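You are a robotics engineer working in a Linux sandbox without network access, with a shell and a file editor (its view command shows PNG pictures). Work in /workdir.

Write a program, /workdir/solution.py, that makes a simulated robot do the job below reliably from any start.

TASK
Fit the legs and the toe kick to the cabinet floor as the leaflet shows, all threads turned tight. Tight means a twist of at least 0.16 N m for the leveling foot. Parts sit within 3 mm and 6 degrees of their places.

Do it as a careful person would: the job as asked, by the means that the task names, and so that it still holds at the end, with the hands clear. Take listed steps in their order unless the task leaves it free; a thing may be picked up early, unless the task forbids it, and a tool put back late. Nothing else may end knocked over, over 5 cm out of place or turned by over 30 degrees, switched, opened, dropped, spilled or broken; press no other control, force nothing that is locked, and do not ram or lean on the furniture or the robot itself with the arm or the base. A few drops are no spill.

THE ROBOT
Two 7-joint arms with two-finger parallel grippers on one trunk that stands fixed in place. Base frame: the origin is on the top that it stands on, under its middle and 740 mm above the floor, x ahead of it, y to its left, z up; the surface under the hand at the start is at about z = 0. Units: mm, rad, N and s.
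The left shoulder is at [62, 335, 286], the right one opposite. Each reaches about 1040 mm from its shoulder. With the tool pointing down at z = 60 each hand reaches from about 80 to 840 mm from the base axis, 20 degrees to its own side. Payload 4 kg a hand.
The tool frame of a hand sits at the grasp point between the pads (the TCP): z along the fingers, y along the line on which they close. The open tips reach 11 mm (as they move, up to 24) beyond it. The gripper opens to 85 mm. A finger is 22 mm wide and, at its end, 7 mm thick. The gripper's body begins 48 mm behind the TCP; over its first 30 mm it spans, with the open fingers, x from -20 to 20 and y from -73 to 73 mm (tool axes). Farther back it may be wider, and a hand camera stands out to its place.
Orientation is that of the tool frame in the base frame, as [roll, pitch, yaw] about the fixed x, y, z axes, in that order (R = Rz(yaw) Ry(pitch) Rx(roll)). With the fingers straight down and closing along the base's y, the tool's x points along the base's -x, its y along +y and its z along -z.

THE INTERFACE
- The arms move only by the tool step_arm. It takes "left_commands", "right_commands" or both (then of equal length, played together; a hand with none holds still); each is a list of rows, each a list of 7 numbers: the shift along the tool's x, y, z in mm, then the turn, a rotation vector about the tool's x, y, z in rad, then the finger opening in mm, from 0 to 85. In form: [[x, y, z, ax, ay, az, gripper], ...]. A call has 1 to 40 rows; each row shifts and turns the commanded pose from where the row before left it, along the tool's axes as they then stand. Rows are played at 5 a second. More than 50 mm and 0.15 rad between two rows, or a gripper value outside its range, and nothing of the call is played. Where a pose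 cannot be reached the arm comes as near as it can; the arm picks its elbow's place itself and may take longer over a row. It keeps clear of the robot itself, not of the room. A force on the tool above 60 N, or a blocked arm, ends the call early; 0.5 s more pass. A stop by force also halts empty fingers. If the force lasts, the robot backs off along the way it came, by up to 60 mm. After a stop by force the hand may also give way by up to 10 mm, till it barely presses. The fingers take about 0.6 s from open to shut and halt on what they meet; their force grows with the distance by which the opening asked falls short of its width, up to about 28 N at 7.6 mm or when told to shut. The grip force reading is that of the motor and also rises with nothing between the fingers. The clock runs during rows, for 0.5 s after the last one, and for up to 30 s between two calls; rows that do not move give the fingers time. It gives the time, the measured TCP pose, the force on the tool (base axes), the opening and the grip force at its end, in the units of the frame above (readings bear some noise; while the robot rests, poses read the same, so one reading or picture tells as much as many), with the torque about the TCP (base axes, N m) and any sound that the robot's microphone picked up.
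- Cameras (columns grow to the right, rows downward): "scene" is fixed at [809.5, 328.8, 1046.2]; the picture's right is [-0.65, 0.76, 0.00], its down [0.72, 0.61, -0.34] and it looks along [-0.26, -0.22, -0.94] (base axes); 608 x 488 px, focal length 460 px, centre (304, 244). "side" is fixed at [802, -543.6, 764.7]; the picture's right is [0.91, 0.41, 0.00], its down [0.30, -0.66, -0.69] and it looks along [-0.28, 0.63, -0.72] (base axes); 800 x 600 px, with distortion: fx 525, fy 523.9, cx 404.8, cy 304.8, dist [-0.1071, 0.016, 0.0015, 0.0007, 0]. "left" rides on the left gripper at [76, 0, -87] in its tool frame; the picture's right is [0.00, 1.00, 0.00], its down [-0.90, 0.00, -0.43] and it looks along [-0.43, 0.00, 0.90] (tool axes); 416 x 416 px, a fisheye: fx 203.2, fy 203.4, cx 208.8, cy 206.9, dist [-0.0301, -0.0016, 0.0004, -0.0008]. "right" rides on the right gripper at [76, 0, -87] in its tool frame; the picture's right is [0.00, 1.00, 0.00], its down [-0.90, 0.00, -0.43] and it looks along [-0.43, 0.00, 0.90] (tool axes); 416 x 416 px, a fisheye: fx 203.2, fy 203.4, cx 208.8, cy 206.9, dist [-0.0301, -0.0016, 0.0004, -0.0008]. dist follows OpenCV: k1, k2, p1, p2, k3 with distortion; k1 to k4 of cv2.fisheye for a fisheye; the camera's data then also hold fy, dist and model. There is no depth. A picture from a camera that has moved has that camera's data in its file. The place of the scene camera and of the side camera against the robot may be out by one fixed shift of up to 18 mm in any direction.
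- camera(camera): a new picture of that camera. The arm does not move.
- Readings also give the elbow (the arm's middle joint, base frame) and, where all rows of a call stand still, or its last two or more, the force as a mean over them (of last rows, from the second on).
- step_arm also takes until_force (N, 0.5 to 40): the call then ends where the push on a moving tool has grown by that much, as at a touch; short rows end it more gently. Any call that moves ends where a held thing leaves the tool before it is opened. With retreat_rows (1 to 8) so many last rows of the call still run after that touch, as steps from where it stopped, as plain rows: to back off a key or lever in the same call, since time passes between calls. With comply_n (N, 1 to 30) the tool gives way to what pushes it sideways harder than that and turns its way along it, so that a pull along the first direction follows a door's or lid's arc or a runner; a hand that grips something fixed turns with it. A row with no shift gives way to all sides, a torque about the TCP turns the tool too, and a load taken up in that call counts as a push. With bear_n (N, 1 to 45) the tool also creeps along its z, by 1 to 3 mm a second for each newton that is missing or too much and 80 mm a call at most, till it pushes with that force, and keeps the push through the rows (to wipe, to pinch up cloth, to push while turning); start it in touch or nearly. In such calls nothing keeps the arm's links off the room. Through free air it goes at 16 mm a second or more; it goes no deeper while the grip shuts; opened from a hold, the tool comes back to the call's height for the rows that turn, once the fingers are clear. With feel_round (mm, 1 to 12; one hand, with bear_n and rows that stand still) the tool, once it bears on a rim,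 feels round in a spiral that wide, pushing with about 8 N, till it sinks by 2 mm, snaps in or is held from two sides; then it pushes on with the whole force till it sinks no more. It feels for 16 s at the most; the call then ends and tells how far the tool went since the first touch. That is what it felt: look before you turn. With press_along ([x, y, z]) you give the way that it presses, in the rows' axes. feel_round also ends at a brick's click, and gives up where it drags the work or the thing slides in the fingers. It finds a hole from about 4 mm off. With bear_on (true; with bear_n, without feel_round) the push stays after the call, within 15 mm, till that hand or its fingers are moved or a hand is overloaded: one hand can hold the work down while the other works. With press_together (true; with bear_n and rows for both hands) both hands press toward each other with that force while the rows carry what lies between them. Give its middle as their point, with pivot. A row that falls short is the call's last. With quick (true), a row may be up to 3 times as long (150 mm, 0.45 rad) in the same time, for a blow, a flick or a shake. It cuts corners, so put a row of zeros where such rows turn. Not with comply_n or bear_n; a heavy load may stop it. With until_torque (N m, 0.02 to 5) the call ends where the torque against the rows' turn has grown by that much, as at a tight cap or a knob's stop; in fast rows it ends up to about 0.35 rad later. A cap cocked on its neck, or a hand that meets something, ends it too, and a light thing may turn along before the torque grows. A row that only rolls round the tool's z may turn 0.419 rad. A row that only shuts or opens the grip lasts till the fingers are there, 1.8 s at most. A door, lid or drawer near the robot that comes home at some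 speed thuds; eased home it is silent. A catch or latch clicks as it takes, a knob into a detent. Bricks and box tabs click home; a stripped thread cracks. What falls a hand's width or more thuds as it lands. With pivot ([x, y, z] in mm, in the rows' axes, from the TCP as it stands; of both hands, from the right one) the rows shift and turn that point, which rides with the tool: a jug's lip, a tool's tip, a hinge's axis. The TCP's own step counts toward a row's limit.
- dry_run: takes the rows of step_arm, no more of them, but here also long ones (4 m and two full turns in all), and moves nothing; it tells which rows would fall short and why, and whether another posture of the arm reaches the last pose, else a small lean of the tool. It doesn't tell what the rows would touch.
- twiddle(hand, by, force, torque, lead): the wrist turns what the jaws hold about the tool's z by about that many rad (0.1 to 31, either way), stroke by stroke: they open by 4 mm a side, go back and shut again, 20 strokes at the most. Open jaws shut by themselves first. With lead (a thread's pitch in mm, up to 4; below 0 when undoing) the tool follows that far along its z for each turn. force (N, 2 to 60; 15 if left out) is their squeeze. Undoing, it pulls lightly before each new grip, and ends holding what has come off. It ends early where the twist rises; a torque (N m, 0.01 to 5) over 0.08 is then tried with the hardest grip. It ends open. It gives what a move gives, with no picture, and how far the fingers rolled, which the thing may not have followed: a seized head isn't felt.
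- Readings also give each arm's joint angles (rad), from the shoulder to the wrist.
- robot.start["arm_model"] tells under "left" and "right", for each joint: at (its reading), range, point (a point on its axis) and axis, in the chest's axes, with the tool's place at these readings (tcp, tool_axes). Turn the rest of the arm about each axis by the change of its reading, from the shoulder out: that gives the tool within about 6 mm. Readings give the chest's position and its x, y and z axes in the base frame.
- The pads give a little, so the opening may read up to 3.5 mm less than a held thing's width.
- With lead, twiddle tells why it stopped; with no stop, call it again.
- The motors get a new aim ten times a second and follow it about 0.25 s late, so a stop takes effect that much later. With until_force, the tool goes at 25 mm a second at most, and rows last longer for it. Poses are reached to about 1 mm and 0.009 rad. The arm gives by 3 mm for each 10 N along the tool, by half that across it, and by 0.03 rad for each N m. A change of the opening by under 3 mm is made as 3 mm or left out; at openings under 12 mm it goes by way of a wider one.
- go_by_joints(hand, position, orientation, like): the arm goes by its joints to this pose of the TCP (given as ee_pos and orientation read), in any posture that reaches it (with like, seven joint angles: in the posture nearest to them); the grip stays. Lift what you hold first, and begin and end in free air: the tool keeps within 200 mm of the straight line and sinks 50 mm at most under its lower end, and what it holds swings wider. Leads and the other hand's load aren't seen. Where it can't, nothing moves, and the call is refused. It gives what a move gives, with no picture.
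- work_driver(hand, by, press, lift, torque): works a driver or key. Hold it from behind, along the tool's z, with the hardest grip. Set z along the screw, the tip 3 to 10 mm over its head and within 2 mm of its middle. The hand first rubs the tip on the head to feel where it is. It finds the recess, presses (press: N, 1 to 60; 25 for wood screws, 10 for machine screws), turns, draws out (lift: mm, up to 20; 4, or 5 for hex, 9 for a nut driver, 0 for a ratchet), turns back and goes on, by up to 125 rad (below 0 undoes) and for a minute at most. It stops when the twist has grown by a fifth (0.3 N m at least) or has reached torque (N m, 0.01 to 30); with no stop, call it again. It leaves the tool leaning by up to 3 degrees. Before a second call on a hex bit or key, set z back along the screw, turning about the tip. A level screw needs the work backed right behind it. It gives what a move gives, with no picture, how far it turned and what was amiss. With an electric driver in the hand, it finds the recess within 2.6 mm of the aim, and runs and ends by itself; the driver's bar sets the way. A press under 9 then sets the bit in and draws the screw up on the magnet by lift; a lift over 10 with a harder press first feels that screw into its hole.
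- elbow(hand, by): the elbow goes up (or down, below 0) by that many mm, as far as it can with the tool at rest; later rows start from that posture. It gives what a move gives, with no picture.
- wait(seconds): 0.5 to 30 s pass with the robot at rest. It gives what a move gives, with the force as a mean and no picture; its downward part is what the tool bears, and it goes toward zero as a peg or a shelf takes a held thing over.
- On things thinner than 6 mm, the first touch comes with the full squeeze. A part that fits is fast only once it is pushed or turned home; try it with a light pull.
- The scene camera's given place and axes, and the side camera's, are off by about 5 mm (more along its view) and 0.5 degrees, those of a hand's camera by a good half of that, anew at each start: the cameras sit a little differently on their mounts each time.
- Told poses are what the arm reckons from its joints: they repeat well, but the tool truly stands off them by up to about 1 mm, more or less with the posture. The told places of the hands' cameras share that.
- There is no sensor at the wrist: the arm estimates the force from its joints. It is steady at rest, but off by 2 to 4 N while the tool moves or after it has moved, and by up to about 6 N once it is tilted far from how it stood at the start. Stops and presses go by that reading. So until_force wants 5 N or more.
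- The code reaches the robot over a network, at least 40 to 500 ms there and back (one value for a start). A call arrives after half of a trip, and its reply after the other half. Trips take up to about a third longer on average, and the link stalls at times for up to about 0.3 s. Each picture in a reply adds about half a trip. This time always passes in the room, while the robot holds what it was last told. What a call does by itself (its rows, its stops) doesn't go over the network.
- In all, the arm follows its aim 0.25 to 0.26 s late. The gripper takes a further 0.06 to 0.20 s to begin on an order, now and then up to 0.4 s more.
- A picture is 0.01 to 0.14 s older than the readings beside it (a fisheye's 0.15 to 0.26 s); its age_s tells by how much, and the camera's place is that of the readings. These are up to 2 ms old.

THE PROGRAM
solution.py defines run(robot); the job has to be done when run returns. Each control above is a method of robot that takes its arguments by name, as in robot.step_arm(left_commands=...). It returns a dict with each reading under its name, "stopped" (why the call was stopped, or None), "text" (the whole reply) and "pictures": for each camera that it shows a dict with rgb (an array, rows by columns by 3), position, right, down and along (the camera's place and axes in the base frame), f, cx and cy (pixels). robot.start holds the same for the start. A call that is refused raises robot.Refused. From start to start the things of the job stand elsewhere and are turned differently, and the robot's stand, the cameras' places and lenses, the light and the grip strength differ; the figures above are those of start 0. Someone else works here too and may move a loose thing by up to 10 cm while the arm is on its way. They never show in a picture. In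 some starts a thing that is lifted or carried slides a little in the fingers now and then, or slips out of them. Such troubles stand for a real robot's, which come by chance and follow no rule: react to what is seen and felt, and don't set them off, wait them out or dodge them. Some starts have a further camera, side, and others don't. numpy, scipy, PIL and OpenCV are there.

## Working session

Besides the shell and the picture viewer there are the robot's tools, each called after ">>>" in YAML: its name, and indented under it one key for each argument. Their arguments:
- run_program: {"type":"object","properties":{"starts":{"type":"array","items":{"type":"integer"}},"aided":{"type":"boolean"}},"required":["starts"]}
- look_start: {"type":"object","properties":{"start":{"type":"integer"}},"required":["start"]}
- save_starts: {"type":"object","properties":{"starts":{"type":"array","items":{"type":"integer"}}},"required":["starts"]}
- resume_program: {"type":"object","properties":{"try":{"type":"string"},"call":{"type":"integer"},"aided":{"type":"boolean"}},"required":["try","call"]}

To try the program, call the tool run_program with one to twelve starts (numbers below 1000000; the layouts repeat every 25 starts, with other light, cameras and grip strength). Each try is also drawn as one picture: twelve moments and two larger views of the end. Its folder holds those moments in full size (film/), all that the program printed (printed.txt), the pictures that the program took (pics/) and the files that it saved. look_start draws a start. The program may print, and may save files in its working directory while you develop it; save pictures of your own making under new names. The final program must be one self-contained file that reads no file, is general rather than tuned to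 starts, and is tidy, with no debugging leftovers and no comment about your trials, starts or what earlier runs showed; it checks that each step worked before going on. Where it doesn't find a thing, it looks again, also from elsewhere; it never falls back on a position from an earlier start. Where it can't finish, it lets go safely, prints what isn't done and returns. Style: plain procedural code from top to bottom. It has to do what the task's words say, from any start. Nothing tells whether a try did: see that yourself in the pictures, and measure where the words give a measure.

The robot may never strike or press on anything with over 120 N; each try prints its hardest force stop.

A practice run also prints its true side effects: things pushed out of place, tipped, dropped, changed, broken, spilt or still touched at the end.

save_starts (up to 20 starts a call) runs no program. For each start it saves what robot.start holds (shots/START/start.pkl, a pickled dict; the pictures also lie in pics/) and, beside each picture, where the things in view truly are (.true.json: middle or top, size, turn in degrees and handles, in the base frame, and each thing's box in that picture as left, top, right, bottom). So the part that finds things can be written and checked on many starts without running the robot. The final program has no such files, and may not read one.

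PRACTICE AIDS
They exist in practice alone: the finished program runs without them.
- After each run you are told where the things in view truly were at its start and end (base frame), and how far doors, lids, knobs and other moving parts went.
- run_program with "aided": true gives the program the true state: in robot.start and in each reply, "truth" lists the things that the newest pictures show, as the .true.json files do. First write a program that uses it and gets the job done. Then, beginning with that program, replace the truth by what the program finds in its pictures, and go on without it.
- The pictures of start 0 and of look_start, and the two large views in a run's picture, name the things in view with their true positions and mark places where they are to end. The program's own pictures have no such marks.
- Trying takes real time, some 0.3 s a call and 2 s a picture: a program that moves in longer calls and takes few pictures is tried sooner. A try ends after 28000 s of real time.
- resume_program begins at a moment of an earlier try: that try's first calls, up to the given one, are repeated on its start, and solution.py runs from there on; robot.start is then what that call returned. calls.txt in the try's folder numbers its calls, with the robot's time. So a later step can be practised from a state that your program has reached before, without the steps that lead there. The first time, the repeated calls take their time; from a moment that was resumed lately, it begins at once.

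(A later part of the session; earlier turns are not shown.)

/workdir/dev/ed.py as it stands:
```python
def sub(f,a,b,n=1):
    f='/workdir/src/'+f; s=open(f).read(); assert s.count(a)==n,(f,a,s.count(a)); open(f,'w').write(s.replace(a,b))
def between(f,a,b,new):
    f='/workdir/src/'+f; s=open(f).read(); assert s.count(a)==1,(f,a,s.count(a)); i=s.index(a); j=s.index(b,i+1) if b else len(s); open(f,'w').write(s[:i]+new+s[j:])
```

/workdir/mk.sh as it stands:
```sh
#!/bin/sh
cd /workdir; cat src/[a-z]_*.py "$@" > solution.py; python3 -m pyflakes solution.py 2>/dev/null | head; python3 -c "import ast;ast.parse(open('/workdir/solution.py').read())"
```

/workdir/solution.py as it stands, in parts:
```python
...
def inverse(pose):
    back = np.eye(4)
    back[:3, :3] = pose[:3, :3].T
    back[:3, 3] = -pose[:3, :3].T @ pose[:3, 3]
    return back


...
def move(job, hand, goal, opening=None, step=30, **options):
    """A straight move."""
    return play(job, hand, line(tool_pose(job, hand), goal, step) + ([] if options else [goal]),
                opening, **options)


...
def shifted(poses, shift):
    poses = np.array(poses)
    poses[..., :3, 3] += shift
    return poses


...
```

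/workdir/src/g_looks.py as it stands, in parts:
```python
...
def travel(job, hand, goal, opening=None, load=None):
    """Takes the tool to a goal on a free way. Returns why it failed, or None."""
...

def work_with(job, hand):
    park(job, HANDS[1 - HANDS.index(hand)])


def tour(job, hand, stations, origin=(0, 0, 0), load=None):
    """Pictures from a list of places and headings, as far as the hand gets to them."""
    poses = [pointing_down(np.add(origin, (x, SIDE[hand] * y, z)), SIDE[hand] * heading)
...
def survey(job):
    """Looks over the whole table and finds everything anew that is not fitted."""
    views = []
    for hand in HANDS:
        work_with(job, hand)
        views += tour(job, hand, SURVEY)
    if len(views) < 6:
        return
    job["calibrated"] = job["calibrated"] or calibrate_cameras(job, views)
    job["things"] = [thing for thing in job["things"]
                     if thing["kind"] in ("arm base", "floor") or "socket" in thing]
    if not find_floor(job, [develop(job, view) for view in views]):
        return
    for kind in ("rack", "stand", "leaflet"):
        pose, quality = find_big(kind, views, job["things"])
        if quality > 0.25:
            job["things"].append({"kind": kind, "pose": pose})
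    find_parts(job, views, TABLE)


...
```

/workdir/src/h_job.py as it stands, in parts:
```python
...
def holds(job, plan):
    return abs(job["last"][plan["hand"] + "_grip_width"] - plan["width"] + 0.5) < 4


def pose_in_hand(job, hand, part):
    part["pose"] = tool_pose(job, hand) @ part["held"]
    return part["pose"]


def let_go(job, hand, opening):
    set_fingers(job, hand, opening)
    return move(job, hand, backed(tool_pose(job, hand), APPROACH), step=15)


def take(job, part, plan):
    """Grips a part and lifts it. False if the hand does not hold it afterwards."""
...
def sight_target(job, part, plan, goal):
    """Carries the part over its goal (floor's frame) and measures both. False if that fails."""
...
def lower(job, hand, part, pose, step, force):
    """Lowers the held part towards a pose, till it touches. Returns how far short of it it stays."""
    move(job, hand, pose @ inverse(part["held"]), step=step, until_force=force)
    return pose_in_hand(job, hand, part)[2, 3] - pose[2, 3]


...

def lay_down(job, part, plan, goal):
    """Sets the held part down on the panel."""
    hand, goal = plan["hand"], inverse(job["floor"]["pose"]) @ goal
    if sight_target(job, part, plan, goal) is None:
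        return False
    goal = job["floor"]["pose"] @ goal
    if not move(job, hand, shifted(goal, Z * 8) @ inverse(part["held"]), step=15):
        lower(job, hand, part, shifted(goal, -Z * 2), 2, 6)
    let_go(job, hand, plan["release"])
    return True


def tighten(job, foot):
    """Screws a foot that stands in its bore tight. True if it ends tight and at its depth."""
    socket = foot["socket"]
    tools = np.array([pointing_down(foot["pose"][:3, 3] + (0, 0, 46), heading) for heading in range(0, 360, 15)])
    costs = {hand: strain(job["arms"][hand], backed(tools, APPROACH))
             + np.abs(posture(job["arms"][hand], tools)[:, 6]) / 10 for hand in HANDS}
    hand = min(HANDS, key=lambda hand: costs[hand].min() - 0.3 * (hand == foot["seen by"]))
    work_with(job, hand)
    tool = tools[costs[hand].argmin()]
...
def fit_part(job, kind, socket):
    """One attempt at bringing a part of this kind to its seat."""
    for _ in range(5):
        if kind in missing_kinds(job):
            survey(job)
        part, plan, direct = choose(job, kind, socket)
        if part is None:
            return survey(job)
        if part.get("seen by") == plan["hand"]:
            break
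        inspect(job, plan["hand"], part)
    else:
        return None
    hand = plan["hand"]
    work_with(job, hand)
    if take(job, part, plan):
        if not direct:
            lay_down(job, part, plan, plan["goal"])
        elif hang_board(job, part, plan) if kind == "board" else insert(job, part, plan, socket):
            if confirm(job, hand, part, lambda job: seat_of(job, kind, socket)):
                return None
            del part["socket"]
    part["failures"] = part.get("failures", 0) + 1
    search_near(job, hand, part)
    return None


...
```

```bash
cd /workdir; cat src/c_sight.py src/d_search.py; cat dev/wrap.py dev/lib.py dev/ed.py
```

```text
# ---------------------------------------------------------------- pictures

def project(view, points, camera=None):
    """Where points lie in a hand camera's fisheye picture."""
    camera = view["camera"] if camera is None else camera
    local = (points - camera[:3, 3]) @ camera[:3, :3]
    off_axis = np.hypot(local[..., 0], local[..., 1]) + 1e-9
    angle = np.minimum(np.arctan2(off_axis, local[..., 2]), 1.5)
    k, square = view["dist"], angle * angle
    scale = angle * (1 + square * (k[0] + square * (k[1] + square * (k[2] + square * k[3])))) / off_axis
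    return local[..., :2] * scale[..., None] * view["focal"] + view["centre"]


def sample(image, pixels, smooth=cv2.INTER_LINEAR):
    """The image's values at a two-dimensional array of pixels; zero outside it."""
    return cv2.remap(image, pixels.astype(np.float32), None, smooth)


def paint(mask, view, shape, pose, lowest=-np.inf):
    """Fills the shape's silhouette into a mask, without what lies under the lowest height."""
    points = apply(pose, shape["hull"])
    points[:, 2] = np.maximum(points[:, 2], lowest)
    pixels = np.round(project(view, points) * 16).astype(np.int32)
    for first, last in shape["spans"]:
        cv2.fillConvexPoly(mask, cv2.convexHull(pixels[first:last]), 1, cv2.LINE_8, 4)
    return mask


def widened(mask, pixels):
    return cv2.dilate(mask, cv2.getStructuringElement(cv2.MORPH_ELLIPSE, (2 * pixels + 1,) * 2))


def view_of(picture, hand, tool, opening):
    told = frame(picture["position"])
    axes = np.stack([picture["right"], picture["down"], picture["along"]], 1)
    told[:3, :3] = Rotation.from_matrix(axes).as_matrix()
    return {"hand": hand, "told": told, "camera": told, "tool": tool, "opening": opening,
            "rgb": picture["rgb"], "dist": np.array(picture["dist"], float),
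            "focal": np.array([picture["f"], picture.get("fy", picture["f"])], float),
            "centre": np.array([picture["cx"], picture["cy"]], float)}


def unhidden(view, margin):
    """The pixels inside the lens circle that the own gripper leaves free."""
    height, width = view["rgb"].shape[:2]
    gripper = gripper_shape(int(np.clip(round(view["opening"]), 0, 85)))["seen"]
    hidden = widened(paint(np.zeros((height, width), np.uint8), view, gripper, view["tool"]), margin)
    rows, columns = np.ogrid[:height, :width]
    return (hidden == 0) & (np.hypot(columns - width / 2, rows - height / 2) < 0.475 * width)


def wood_colour(views):
    """The colour that this camera gives the table's wood."""
    spots = np.stack(np.meshgrid(np.arange(200, 680, 10), np.arange(-520, 520, 10), [0]), -1)[:, :, 0]
    colours = []
    for view in views:
        pixels = project(view, spots)
        colours.append(sample(view["rgb"], pixels)[sample(unhidden(view, 12).astype(np.uint8), pixels) > 0])
    colours = np.vstack(colours).astype(float)
    warmth = (colours[:, 0] - colours[:, 2]) / (colours[:, 0] + colours[:, 2] + 20)
    return np.median(colours[warmth > np.median(warmth)], axis=0)


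def develop(job, view):
    """Adds the camera's true pose and the maps that the searches use, measured against the wood."""
    view["camera"] = view["told"] @ job["mounts"][view["hand"]]
    red, green, blue = np.moveaxis(cv2.GaussianBlur(view["rgb"].astype(np.float32), (0, 0), 0.7)
                                   / job["wood"][view["hand"]].astype(np.float32), 2, 0)
    grey = (blue + 0.02) / (red + 0.02)
    view["bright"] = (red + green + blue) / 3
    view["woody"] = (1.75 * red - blue) / 0.75
    view["light"] = (view["woody"] + view["bright"]) / 2
    view["dark"] = (np.clip(np.maximum(0.66 - view["light"], grey - red - 0.54) / 0.2, 0, 1)
                    * np.clip(0.4 + np.maximum((grey - 1.03) / 0.3, (0.34 - red) / 0.2), 0.3, 1))
    view["pale"] = np.clip((view["light"] - 0.9) / 0.35, 0, 1)
    view["paper"] = np.clip((grey - 1.2) / 0.15, 0, 1)
    view["white"] = np.clip((blue - 1.5) / 0.4, 0, 1) * view["paper"]
    view["orange"] = 0.35 + 0.65 * np.clip((0.93 - grey) / 0.09, 0, 1) * np.clip(red / 0.2 - 2.7, 0, 1)
    view["free"] = unhidden(view, 3).astype(np.float32)
    return view


# ---------------------------------------------------------------- fitting a model to its edges

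def outline(shape, pose, view, others):
    """The points of the shape's visible outline and rims (own frame), the way out of it, and
    which of the points belong to the outline."""
    eye = view["camera"][:3, 3]
    own_eye = apply(inverse(pose), eye)
    edges, rims = shape["edges"], shape["rims"]
    facing = np.einsum("nij,nj->ni", edges[:, 2:], edges[:, 0] - own_eye)
    edges = edges[facing[:, 0] * facing[:, 1] < 0]
    rims = rims[(rims[:, 2] * unit(rims[:, 0] - own_eye)).sum(1) < -0.3]
    both = np.vstack([edges, rims])
    points, is_edge = both[:, 0], np.arange(len(both)) < len(edges)
    out = unit(np.cross(both[:, 1], points - own_eye))
    out *= np.sign((out * (both[:, 3] + both[:, 2] * is_edge[:, None])).sum(1))[:, None]
    pixel = np.linalg.norm(points - own_eye, axis=1, keepdims=True) / view["focal"][0]
    beside = apply(pose, points + 3 * pixel * out)
    good = np.where(is_edge, np.isinf(entry_of_rays(shape, pose, eye, beside))
                    & np.isinf(entry_of_rays(shape, pose, eye, apply(pose, points + 0.3 * out))),
                    entry_of_rays(shape, pose, eye, apply(pose, points)) > 0.995)
    if shape["screen"]:
        good &= entry_of_rays(shape["screen"], pose, eye, beside) > 0.995
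    for other in others:
        entry = entry_of_rays(SHAPES[other["kind"]], other["pose"], eye, beside)
        good &= entry > 0.995
        if other["kind"] in DARK_PARTS:
            good &= ~is_edge | np.isinf(entry_of_rays(SHAPES[DARK_PARTS[other["kind"]]],
                                                      other["pose"], eye, beside))
    return points[good], out[good], is_edge[good]


def find_edges(view, points, out, is_edge, contrast, reach, either_way):
    """Looks along the way out for the step from dark to light. Gives pixel, normal and weight."""
    pixels = project(view, points)
    normals = unit(project(view, points + 0.5 * out) - pixels)
    steps = np.arange(-reach, reach + 0.01, 0.5)
    track = pixels[:, None] + normals[:, None] * steps[:, None]
    slope = np.gradient(np.where(is_edge[:, None], sample(view[contrast], track, cv2.INTER_CUBIC),
                                 sample(view["bright"], track, cv2.INTER_CUBIC)), 0.5, axis=1)
    if either_way:
        slope = 2 * np.abs(slope)
    best = (slope * np.exp(-0.5 * (steps / reach) ** 2))[:, 1:-1].argmax(1) + 1
    before, peak, after = (slope[np.arange(len(best)), best + shift] for shift in (-1, 0, 1))
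    offset = steps[best] + np.clip(0.25 * (before - after) / np.minimum(before - 2 * peak + after, -1e-6),
                                   -0.5, 0.5)
    free = sample(view["free"], track).min(1) > 0.99
    weight = (peak >= np.maximum(before, after)) * np.clip((peak - 0.025) / 0.06, 0, 1)
    return (pixels + normals * offset[:, None])[free], normals[free], weight[free], free


def solve(shape, poses_at, views, slack, reaches, others=(), either_way=False):
    """Finds the values for which poses_at(values, view) = (camera, thing) fits the edges.

    slack tells how far from zero each value may well be. Also gives the share of the outline
    that lies on an edge in the end.
    """
    slack = np.array(slack, float)
    values, nudges, matched = np.zeros(len(slack)), np.diag(np.minimum(slack * 0.01, 1e-2)), 0
    for reach in reaches:
        matrix, pull = np.diag(slack ** -2), -values * slack ** -2
        good = total = 0
        for view in views:
            camera, pose = poses_at(values, view)
            moved = dict(view, camera=camera)
            points, out, is_edge = outline(shape, pose, moved, others)
            if len(points) < 4:
                continue
            found, normals, weight, free = find_edges(moved, apply(pose, points), out @ pose[:3, :3].T,
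                                                      is_edge, shape["contrast"], reach, either_way)
            misses = np.array([((found - project(view, apply(pose, points[free]), camera)) * normals).sum(1)
                               for camera, pose in (poses_at(values + nudge, view)
                                                    for nudge in [0, *nudges])])
            rates = (misses[0] - misses[1:]) / nudges.diagonal()[:, None]
            good, total = good + (weight * (np.abs(misses[0]) < 1)).sum(), total + len(weight)
            weight = weight / (1 + (5 * misses[0] / reach) ** 2)
            matrix += (rates * weight) @ rates.T
            pull += (rates * weight) @ misses[0]
        values = values + np.linalg.solve(matrix, pull)
        matched = good / max(total, 30)
    return values, matched


def fit(kind, pose, views, slack, others=(), about=None, reaches=(5, 4, 3, 2.5, 2.5), either_way=False):
    """Fits a thing's pose. slack: mm along and degrees round the axes of the frame `about`."""
    if about is None:
        about = frame(apply(pose, SHAPES[kind]["middle"]))
    local = inverse(about) @ pose

    def poses_at(values, view):
        return view["camera"], about @ frame(values[:3], np.radians(values[3:])) @ local

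    values, matched = solve(SHAPES[kind], poses_at, views, slack, reaches, others, either_way)
    return poses_at(values, views[0])[1], matched


def calibrate(job, hand, floor, views):
    """Finds how the hand's camera sits on its mount, together with the floor's pose."""
    def poses_at(values, view):
        return (view["camera"] @ frame(values[:3], np.radians(values[3:6])),
                floor @ frame((*values[6:8], 0), Z * np.radians(values[8])))

    values, matched = solve(SHAPES["sockets"], poses_at, views, [4, 4, 5, 0.4, 0.4, 0.4, 15, 15, 5],
                            (9, 8, 6, 4, 3, 2.5, 2.5))
    job["mounts"][hand] = job["mounts"][hand] @ frame(values[:3], np.radians(values[3:6]))
    return poses_at(values, views[0])[1], matched


# ---------------------------------------------------------------- searching the table

CELL = 5
TABLE = np.stack(np.meshgrid(np.arange(40, 801, CELL), np.arange(-680, 681, CELL), indexing="ij"), -1)


def border(half_x, half_y, out):
    return opening_rim(rectangle(-half_x - out, half_x + out, -half_y - out, half_y + out), 0)[:, 0, :2]


def leaflet_sides(height, half):
    return [(97 - height * 193 / 266, side * half) for side in (1, -1)]


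# What a big thing looks like from above: map, height, points, weight.
TEMPLATES = {
    "floor": [("white", 18, border(130, 150, -8), 0.6), ("white", 18, border(130, 150, 8), -0.6),
              ("dark", 34, SOCKETS, 0.3), ("dark", 34, [(102, 105), (102, -105)], 0.15),
              ("dark", 34, [(-102, 105), (-102, -105)], -0.15)],
    "rack": [("pale", 34, border(150, 130, -8), 1), ("pale", 34, border(150, 130, 8), -1),
             ("dark", 34, [(15, 0), (100, 0), (15, -85), (100, -85)], 0.4)],
    "stand": [("pale", 18, border(95, 100, -8), 1), ("pale", 18, border(95, 100, 8), -1),
              ("dark", 18, [(45, 45), (45, -45), (-45, 45), (-45, -45)], 0.4)],
    "leaflet": [("paper", 5, [(x, y) for y in range(-200, 201, 10)], weight)
                for x, weight in ((90, 0.4), (107, -0.4))]
    + [("paper", height, leaflet_sides(height, half), weight)
       for height in (18, 34, 60, 90, 130) for half, weight in ((205, 0.12), (218, -0.12))],
}


def layer(views, key, height, cells=TABLE):
    """A map of the level at that height: the mean of what the views show there."""
    points = np.dstack([cells, np.full(cells.shape[:2], height)]).astype(np.float32)
    total = weights = 0
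    for view in views:
        pixels = project(view, points)
        offset = view["camera"][:3, 3] - points
        weight = sample(view["free"], pixels) * offset[..., 2] ** 2 / (offset * offset).sum(-1)
        total, weights = total + weight * sample(view[key], pixels), weights + weight
    return (total / np.maximum(weights, 1.2)).astype(np.float32)


def find_big(kind, views, things=()):
    """The pose on the table at which a big thing's template fits best, and how well."""
    parts = TEMPLATES[kind] + [("taken", 0, 0.85 * SHAPES[kind]["edges"][::5, 0, :2], -3)]
    layers = {name: layer(views, *name) for name in {part[:2] for part in TEMPLATES[kind]}}
    layers["taken", 0] = np.any([np.zeros(TABLE.shape[:2])] + [
        distance_to(SHAPES[thing["kind"]], thing["pose"], np.dstack([TABLE, np.full(TABLE.shape[:2], 5)])) < 0
        for thing in things], axis=0).astype(np.float32)
    best, pose, half = -np.inf, None, 50
    for heading in range(0, 360, 3):
        turn, score = turned(Z, heading), 0
        for key, height, points, weight in parts:
            cells = np.round(np.array(points) @ turn[:2, :2].T / CELL).astype(int) + half
            kernel = np.zeros((2 * half + 1,) * 2, np.float32)
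            np.add.at(kernel, tuple(cells.T), weight / len(cells))
            score = score + cv2.filter2D(layers[key, height], -1, kernel, borderType=cv2.BORDER_CONSTANT)
        if score.max() > best:
            best = score.max()
            pose = frame((*TABLE.reshape(-1, 2)[score.argmax()], 0)) @ turn
    pose, _ = fit("sockets" if kind == "floor" else kind, pose, views, [5, 5, 0.01, 0.01, 0.01, 2], things,
                  either_way=kind != "floor")
    return pose, best


def top_below(things, place):
    """The height of the table, or of the flat thing, under a place."""
    return max([0] + [FLAT_TOPS[thing["kind"]] for thing in things if thing["kind"] in FLAT_TOPS
                      and distance_to(SHAPES[thing["kind"]], thing["pose"], [[*place[:2], 10]])[0] < -6])


def patches_at(views, things, place, half, key="dark"):
    """Small pictures round a place: +1 where the colour is seen, -1 where it is not, and 0 where
    the place is hidden or a known thing accounts for the colour."""
    size, patches = 80, []
    for view in views:
        towards = place - view["camera"][:3, 3]
        distance = np.linalg.norm(towards)
        camera = frame(view["camera"][:3, 3], swing(Z, towards / distance))
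        focal = distance * size / (2 * half)
        spread = (np.dstack(np.meshgrid(np.arange(size), np.arange(size))) - size / 2 + 1e-3) / focal
        angle = np.linalg.norm(spread, axis=2, keepdims=True)
        points = apply(camera, distance * np.dstack([spread / angle * np.sin(angle), np.cos(angle)]))
        pixels = project(view, points)
        known = sample(view["free"], pixels)
        if known[30:50, 30:50].mean() < 0.3 or towards[2] > -0.45 * distance:
            continue
        for thing in things:
            if thing["kind"] in TALL_THINGS:
                known *= entry_of_rays(SHAPES[thing["kind"]], thing["pose"], camera[:3, 3],
                                       points.reshape(-1, 3)).reshape(size, size) > 1
        patch = {"camera": camera, "focal": np.array([focal, focal]), "centre": size / 2,
                 "dist": np.zeros(4), "distance": distance}
        colour = sample(view[key], pixels)
        if key == "dark":
            explained = np.zeros((size, size), np.uint8)
            for thing in things:
                if thing["kind"] in DARK_PARTS:
                    paint(explained, patch, SHAPES[DARK_PARTS[thing["kind"]]], thing["pose"])
            known *= 1 - widened(explained, 1)
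        patches.append(dict(patch, votes=(2 * colour - 1) * known, known=known))
    return sorted(patches, key=lambda patch: patch["distance"])[:8]


def votes_for(kind, pose, patches, lowest=0):
    """The votes under the thing's silhouettes, and the most that there could have been."""
    votes = known = 0
    for patch in patches:
        inside = paint(np.zeros(patch["votes"].shape, np.uint8), patch, SHAPES[kind], pose, lowest) > 0
        votes, known = votes + patch["votes"][inside].sum(), known + patch["known"][inside].sum()
    return votes, known


def climb(kind, pose, patches, lowest, steps, freedoms=(0, 1, 5)):
    """Shifts and turns the thing, by ever smaller steps, for as long as it gains votes."""
    best, nudges = votes_for(kind, pose, patches, lowest)[0], np.eye(6)[list(freedoms)]
    for step in steps:
        for _ in range(5):
            before = best
            for nudge in np.vstack([nudges, -nudges]) * step:
                middle = apply(pose, SHAPES[kind]["middle"])
                tried = (frame(middle + nudge[:3], nudge[3:] / SHAPES[kind]["radius"])
                         @ frame(-middle) @ pose)
                votes = votes_for(kind, tried, patches, lowest)[0]
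                if votes > best and apply(tried, SHAPES[kind]["hull"])[:, 2].min() > -3:
                    best, pose = votes, tried
            if best == before:
                break
    return best, pose


def resting(kind, place, top, heading, tilt):
    """The pose of a part that rests on a level, with its middle over the place."""
    shape = SHAPES[kind]
    pose = turned(Z, heading) @ turned(Y if kind == "board" else X, tilt) @ frame(-shape["middle"])
    return frame((*place[:2], top - apply(pose, shape["hull"])[:, 2].min())) @ pose


def refine(kind, pose, views, things, slack=(3, 3, 3, 6, 6, 12), about=None, reaches=(5, 4, 3, 2.5, 2.5)):
    """Fits a part to its edges, trying the turns about its axis that look alike from afar."""
    if kind == "board":
        return fit("hooks", pose, views, np.minimum(slack, (9, 9, 9, 1, 1, 1.5)), things, about, reaches)
    pose, _ = fit(kind, pose, views, slack, things, about, reaches[:2])
    tries = [(*fit(kind, pose @ turned(Z, angle), views, slack, things, about, reaches[2:]), angle)
             for angle in LIKE_TURNS[kind]]
    return max(tries, key=lambda tried: tried[1] + 0.02 * (tried[2] == 0))[:2]


def alike(kind, first, second, limit=5):
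    """Whether two poses put a part in the same place, whatever a round one's turn about its axis."""
    marks = [(0, 0, 0), (0, 0, 30)] + [(30, 0, 0)] * (kind in ("ring", "board"))
    return np.linalg.norm(apply(first, marks) - apply(second, marks), axis=1).max() < limit


def identify(place, kinds, views, things):
    """The part that best explains the dark patch, or the board's orange one, at a place, or None."""
    patches = patches_at(views, things, place, *((230, "orange") if "board" in kinds else (75, "dark")))
    if len(patches) < 2:
        return None
    top, found = top_below(things, place), []
    for kind in kinds:
        for tilt, sunk, odds in RESTS[kind]:
            headings = range(0, 360, 10) if kind in ("ring", "board") or tilt % 180 else [0]
            poses = [resting(kind, place, top - sunk, heading, tilt) for heading in headings if top >= sunk]
            for first in range(0, len(poses), 6):
                pose = max(poses[first:first + 6], key=lambda pose: votes_for(kind, pose, patches[:5], top)[0])
                found.append((*climb(kind, pose, patches, top, (8, 4, 2)), kind, odds))
    found.sort(key=lambda item: -item[0] * item[3])
    found = [item for rank, item in enumerate(found)
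             if not any(item[2] == other[2] and alike(item[2], item[1], other[1]) for other in found[:rank])]
    found = found[:6] + [(*climb(kind, pose, patches, top, (6, 3, 1.5), range(6)), kind, 0.75)
                         for _, pose, kind, _ in found[:2]]
    best, near = None, sorted(views, key=lambda view: np.linalg.norm(view["camera"][:3, 3] - place))[:8]
    for votes, pose, kind, odds in found:
        if votes < max(0.7 * found[0][0], 150):
            continue
        pose, matched = refine(kind, pose, near, things)
        votes, known = votes_for(kind, pose, patches, top)
        merit = votes * (0.3 + matched) * odds
        if best is None or merit > best["merit"]:
            best = {"kind": kind, "pose": pose, "merit": merit, "matched": matched,
                    "purity": votes / max(known, 1)}
    return best


def lumps(views, things, cells, key="dark", radius=35):
    """The middles of lumps of a colour that no known thing accounts for, strongest first."""
    heights = np.arange(10, 115 if key == "orange" else 90, 12)
    volume = np.dstack([layer(views, key, height, cells) for height in heights])
    points = np.concatenate(np.broadcast_arrays(cells[:, :, None], heights[:, None] * [1, 1]), -1)[..., :3]
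    for thing in things:
        near = np.linalg.norm(points - thing["pose"][:3, 3], axis=-1) < 2 * SHAPES[thing["kind"]]["radius"]
        near &= volume > 0.1
        volume[near] *= distance_to(SHAPES[thing["kind"]], thing["pose"], points[near]) > (
            8 if thing["kind"] not in ("rack", "stand") else 0)
    volume = np.clip(volume - 0.35, 0, 1)
    smooth = ndimage.gaussian_filter(volume.sum(2), 2)
    spots = []
    for cell in np.argwhere((smooth == ndimage.maximum_filter(smooth, radius // 5)) & (smooth > 0.3)):
        place = points[cell[0], cell[1], 0]
        for _ in range(3):
            weights = volume * (np.linalg.norm(points[..., :2] - place[:2], axis=-1) < radius)
            place = np.tensordot(weights, points, 3) / weights.sum()
        spots.append((smooth[tuple(cell)], place))
    return [place for _, place in sorted(spots, key=lambda spot: -spot[0])]


# ======================================================================== development wrapper
import pickle as _pk, time as _tm, traceback as _tb
np.set_printoptions(precision=2, suppress=True, linewidth=200)
_NM={'cabinet floor':'floor','foot rack':'rack','leg stand':'stand','cabinet leg leaflet':'leaflet','toe kick board':'board','leg tube':'tube','leveling foot':'foot','toe kick ring':'ring'}
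_S={'t':0,'truth':None,'depth':0,'n':0,'log':None,'rec':None,'job':None}
def _log(*a):
    _S['log'].write('[%6.1f #%d] '%(_S['t'],_S['n'])+'  '*_S['depth']+' '.join(str(x) for x in a)+'\n'); _S['log'].flush()
def _ps(P): return '(%.1f %.1f %.1f|y%.1f t%.1f)'%(*P[:3,3],yaw_of(P),tilt_of(P))
def _vs_truth(kind,P):
    T=[o for o in (_S['truth'] or []) if _NM[o['name']]=={'sockets':'floor','hooks':'board'}.get(kind,kind)]
    if not T: return ''
    m=apply(P,SHAPES[{'sockets':'floor','hooks':'board'}.get(kind,kind)]['middle']); o=min(T,key=lambda o:np.linalg.norm(m-o['centre'])); per={'tube':90,'foot':30}.get(kind,360)
    return ' err%s dyaw %.1f truetilt %s'%((m-o['centre']).round(1),(yaw_of(P)+90-o['yaw']+per/2)%per-per/2,o.get('tilt'))
def _fmt(x):
    if isinstance(x,np.ndarray) and x.shape==(4,4): return _ps(x)
    if isinstance(x,dict):
        if 'robot' in x: _S['job']=x; return ''
        if 'grip' in x: return 'plan<%s w%.0f o%.0f cost%.1f lean%.0f>'%(x['hand'],x['width'],x['opening'],x['cost'],180-tilt_of(x['grip']))
        if 'kind' in x: return x['kind']+_ps(x['pose'])+(' m%.2f p%.2f'%(x['matched'],x['purity']) if 'matched' in x else '')
        if 'rgb' in x: return 'view'
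    if isinstance(x,(list,tuple)): return '['+' '.join(_fmt(y) for y in x)+']' if len(x)<5 else '[%d]'%len(x)
    if isinstance(x,(float,np.floating)): return '%.2f'%x
    if callable(x): return 'fn'
    return str(x) if not isinstance(x,np.ndarray) or x.size<8 else 'arr'
def _trace(name,enter=True):
    f=globals()[name]
    def g(*a,**k):
        s=' '.join(_fmt(x) for x in a)
        if enter: _log('>',name,s)
        _S['depth']+=1
        try: r=f(*a,**k)
        finally: _S['depth']-=1
        if not enter or r is not None: _log('<',name,'' if enter else s,'=>',_fmt(r))
        return r
    globals()[name]=g
def _tracefit(name):
    f=globals()[name]
    def g(kind,pose,views,*a,**k):
        _S['infit']=_S.get('infit',0)+1
        try: r=f(kind,pose,views,*a,**k)
        finally: _S['infit']-=1
        if not _S['infit']: _log(name,kind,len(views),_ps(r[0]),'m%.2f'%r[1],'d',(r[0]-pose)[:3,3].round(1),_vs_truth(kind,r[0]))
        return r
    globals()[name]=g
def _traceid():
    f=identify
    def g(place,kinds,*a):
        _S['infit']=_S.get('infit',0)+1
        try: r=f(place,kinds,*a)
        finally: _S['infit']-=1
        _log('identify',place.round(),_fmt(r),_vs_truth(r['kind'],r['pose']) if r else ''); return r
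    globals()['identify']=g
for _n in ('survey','search_near','inspect','take','insert','push_in','confirm','lay_down','tighten','hang_board','fit_part','calibrate_cameras'): _trace(_n)
for _n in ('lower','choose','calibrate','find_big'): _trace(_n,False)
_tracefit('fit'); _tracefit('refine'); _traceid()
_travel=travel
def travel(job,hand,goal,*a,**k):
    r=_travel(job,hand,goal,*a,**k)
    if r: _log('TRAVEL FAILED',hand,_ps(goal),r)
    return r
class _Robot:
    def __init__(s,r): s.r=r; s.start=r.start; s.Refused=r.Refused; _pk.dump(r.start,_S['rec'])
    def __getattr__(s,name):
        def call(**k):
            _S['n']+=1
            try: r=getattr(s.r,name)(**k)
            except s.Refused as e:
                _log('REFUSED',name,e); _pk.dump((name,k,str(e)),_S['rec']); raise
            _pk.dump((name,k,r),_S['rec']); _S['rec'].flush()
            if name=='camera': _S['truth']=r.get('truth')
            t0=_S['t']; _S['t']=r.get('time',_S['t'])
            if name!='camera':
                h=k.get('hand') or ('left' if 'left_commands' in k else 'right')
                extra=[l for l in r['text'].split('\n') if l and not l.startswith(('left_','right_','chest','time','left joints','right joints'))]
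                opts={a:b for a,b in k.items() if a in('until_force','feel_round','bear_n','by')}
                if r['stopped'] or extra or 'feel_round' in k or _S.get('verbose'):
                    _log('  *',name,h,opts,'p',np.array(r[h+'_ee_pos']),'F',np.array(r[h+'_force']),'w',r[h+'_grip_width'],'dt%.1f'%(_S['t']-t0),*extra)
            return r
        return call
_run=run
def run(robot):
    _S['log']=open('log.txt','w'); _S['rec']=open('rec.pkl','wb')
    try: _run(_Robot(robot))
    except Exception: _log(_tb.format_exc()); print(_tb.format_exc()[-900:])
    print('time',_S['t'],'calls',_S['n'],'cpu',round(_tm.process_time()))
import glob,pickle,sys,time
for _f in sorted(glob.glob('/workdir/src/[a-z]_*.py')): exec(compile(open(_f).read(),_f,'exec'))
sys.path.insert(0,'/workdir/dev')
from cam import gam,grid
np.set_printoptions(precision=2,suppress=True,linewidth=200)
def loadview(f):
    p,t=pickle.load(open(f,'rb')); v=view_of(p,p['hand'],p['tool'],p['width']); v['truth']=t; v['name']=f.split('/')[-1][:-4]; return v
def loadrun(d):
    job={'mounts':{h:np.eye(4) for h in HANDS}}
    sv=[loadview(f) for f in sorted(glob.glob(d+'/sv_*.pkl'))]; cal=[loadview(f) for f in sorted(glob.glob(d+'/cal_*.pkl'))]
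    job['wood']={h:wood_colour([v for v in sv if v['hand']==h]) for h in HANDS}
    for v in sv+cal: develop(job,v)
    T={}
    for v in sv+cal:
        for o in v['truth']: T.setdefault((o['name'],tuple(np.round(np.array(o['centre'])/30))),o)
    return job,sv,cal,list(T.values())
RUNS=['/workdir/runs/012_start26']+sorted(glob.glob('/workdir/runs/013_*'))
def overlay(v,things,s=2,others=()):
    im=cv2.resize(gam(v['rgb'][...,::-1],0.7),None,fx=s,fy=s,interpolation=cv2.INTER_CUBIC)
    for k,T in things:
        P,o,_=outline(SHAPES[k],T,v,others)
        for a in project(v,apply(T,P)): cv2.circle(im,tuple(((a+.5)*s).astype(int)),1 if s>2 else 0,(0,255,0),-1)
    return im
def crop(im,v,p,s,size):
    c=(project(v,np.array(p,float))*s).astype(int).clip(size//2,int(416*s)-size//2); return im[c[1]-size//2:c[1]+size//2,c[0]-size//2:c[0]+size//2]
def records(d):
    f=open(glob.glob(f'/workdir/runs/*{d}*/rec.pkl')[-1] if not d.startswith('/') else d+'/rec.pkl','rb'); L=[]
    try:
        while True: L.append(pickle.load(f))
    except (EOFError,pickle.UnpicklingError): pass
    return L
def recviews(d):
    """views by call number"""
    L=records(d); job={'last':L[0]}; V={}
    for n,(name,k,r) in enumerate(L[1:],1):
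        if isinstance(r,str): continue
        if name=='camera':
            h=k['camera']; V[n]=view_of(r['pictures'][h],h,tool_pose(job,h),job['last'][h+'_grip_width']); V[n]['truth']=r.get('truth')
        else: job['last']=r
    return V
def recjob(d):
    V=recviews(d); L=list(V.values()); sv=L[:20]
    job={'mounts':{h:np.eye(4) for h in HANDS},'wood':{h:wood_colour([v for v in sv if v['hand']==h]) for h in HANDS}}
    for v in L[:30]: develop(job,v)
    F,q=find_big('floor',sv)
    for h in HANDS: calibrate(job,h,F,[v for v in L[:30] if v['hand']==h])
    for v in L: develop(job,v)
    job['F']=F
    return job,V
def sub(f,a,b,n=1):
    f='/workdir/src/'+f; s=open(f).read(); assert s.count(a)==n,(f,a,s.count(a)); open(f,'w').write(s.replace(a,b))
def between(f,a,b,new):
    f='/workdir/src/'+f; s=open(f).read(); assert s.count(a)==1,(f,a,s.count(a)); i=s.index(a); j=s.index(b,i+1) if b else len(s); open(f,'w').write(s[:i]+new+s[j:])
```

View /workdir/start0/pics/000_scene.png

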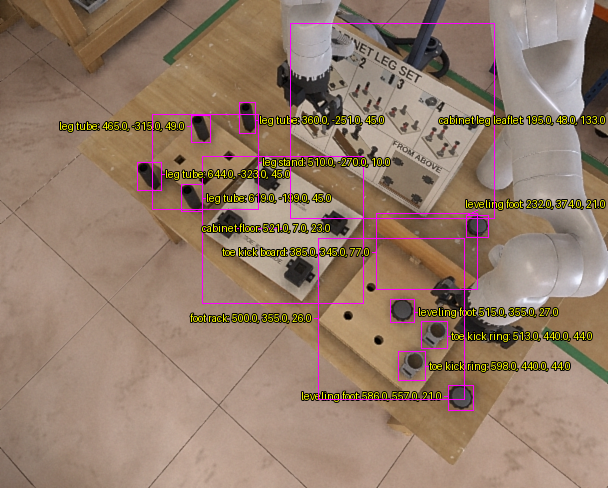

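```bash
cd /workdir/dev; cat > /tmp/e.py <<'EOF'
from ed import *
between('h_job.py','def lay_down(','def tighten(','''def set_down(job, part, plan, goal):
    """Lowers the held part onto what is under the goal, or under the hand if it cannot get there."""
    hand = plan["hand"]
    above = shifted(goal, Z * 70) @ inverse(part["held"])
    if travel(job, hand, above, load=part) or move(job, hand, shifted(above, -Z * 40), step=15):
        goal = shifted(pose_in_hand(job, hand, part), -Z * part["pose"][2, 3])
    if holds(job, plan):
        lower(job, hand, part, shifted(goal, -Z * 4), 3, 7)
    let_go(job, hand, plan["release"])


def lay_down(job, part, plan):
    """Sets the held part down on the panel."""
    goal = inverse(job["floor"]["pose"]) @ plan["goal"]
    if sight_target(job, part, plan, goal):
        set_down(job, part, plan, job["floor"]["pose"] @ goal)


''')
sub('h_job.py','''    work_with(job, hand)
    if take(job, part, plan):
        if not direct:
            lay_down(job, part, plan, plan["goal"])
''','''    work_with(job, hand)
    origin = part["pose"]
    if take(job, part, plan):
        if not direct:
            lay_down(job, part, plan)
''')
sub('h_job.py','''            del part["socket"]
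''','''            del part["socket"]
        if job["opening"][hand] == 0 and holds(job, plan):
            set_down(job, part, plan, origin)
''')
sub('g_looks.py','if quality > 0.25:','if quality > 0.4:')
EOF
python3 /tmp/e.py 2>&1 || PYTHONPATH=/workdir/dev python3 /tmp/e.py; cd /workdir; sed -i "s/'lay_down','tighten'/'lay_down','set_down','tighten'/" dev/wrap.py; ./mk.sh dev/wrap.py; grep -n "set_down" solution.py | head
```

```text
Traceback (most recent call last):
  File "/tmp/e.py", line 1, in <module>
    from ed import *
ModuleNotFoundError: No module named 'ed'
1280:def set_down(job, part, plan, goal):
1295:        set_down(job, part, plan, job["floor"]["pose"] @ goal)
1375:            set_down(job, part, plan, origin)
1476:for _n in ('survey','search_near','inspect','take','insert','push_in','confirm','lay_down','set_down','tighten','hang_board','fit_part','calibrate_cameras'): _trace(_n)
```

>>> run_program:
  starts: [25]
  aided: true

```text
start 25: the program ran to its end; ended at 1623 s after 619 calls; force stops 0; side effects: lg foot3 on the floor; picture: runs/016_start25/film.png
truly, at the start (base frame, mm): cabinet floor middle [521.0, 7.0, 23.0], turned 94.0 degrees; leg tube middle [360.0, -251.0, 45.0], turned 4.0 degrees; leg tube middle [619.0, -199.0, 45.0], turned 101.0 degrees; leg tube middle [465.0, -315.0, 49.0], turned 90.0 degrees; leg tube middle [644.0, -323.0, 45.0], turned -86.0 degrees; toe kick ring middle [598.0, 440.0, 44.0], turned 90.0 degrees; toe kick ring middle [513.0, 440.0, 44.0], turned 90.0 degrees; toe kick board middle [385.0, 345.0, 77.0], turned 90.0 degrees; leveling foot middle [586.0, 557.0, 21.0], turned -37.0 degrees; leveling foot middle [232.0, 374.0, 21.0], turned 169.0 degrees; leveling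 foot middle [415.0, 553.0, 21.0], turned -152.0 degrees; leveling foot middle [515.0, 355.0, 27.0], turned 90.0 degrees; leg stand middle [510.0, -270.0, 10.0], turned 90.0 degrees; foot rack middle [500.0, 355.0, 26.0], turned 90.0 degrees; cabinet leg leaflet middle [195.0, 48.0, 133.0], turned 93.0 degrees
truly, at the end (base frame, mm): cabinet floor middle [521.0, 7.0, 23.0], turned 94.0 degrees; leg tube middle [457.0, -103.0, 63.0], turned 94.0 degrees; leg tube middle [441.0, 107.0, 63.0], turned -174.0 degrees; leg tube middle [576.0, 599.0, 16.0], turned -173.0 degrees; leg tube middle [585.0, 118.0, 63.0], turned 4.0 degrees; toe kick ring middle [592.0, 118.0, 50.0], turned 94.0 degrees; toe kick ring middle [563.0, -121.0, 37.0], turned -100.0 degrees; toe kick board middle [385.0, 345.0, 77.0], turned 90.0 degrees; leveling foot middle [567.0, 648.0, 15.0], turned 12.0 degrees; leveling foot middle [232.0, 374.0, 21.0], turned 169.0 degrees; leveling foot middle [546.0, -118.0, 38.0], turned 160.0 degrees; leveling foot middle [724.0, -511.0, -722.0], turned -100.0 degrees; foot rack middle [500.0, 355.0, 26.0], turned 90.0 degrees; leg stand middle [510.0, -270.0, 10.0], turned 90.0 degrees
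Not done: foot 1
Not done: foot 3
Not done: foot 0
Not done: foot 2
Not done: board 0
time 1623.0 calls 619 cpu 310
```

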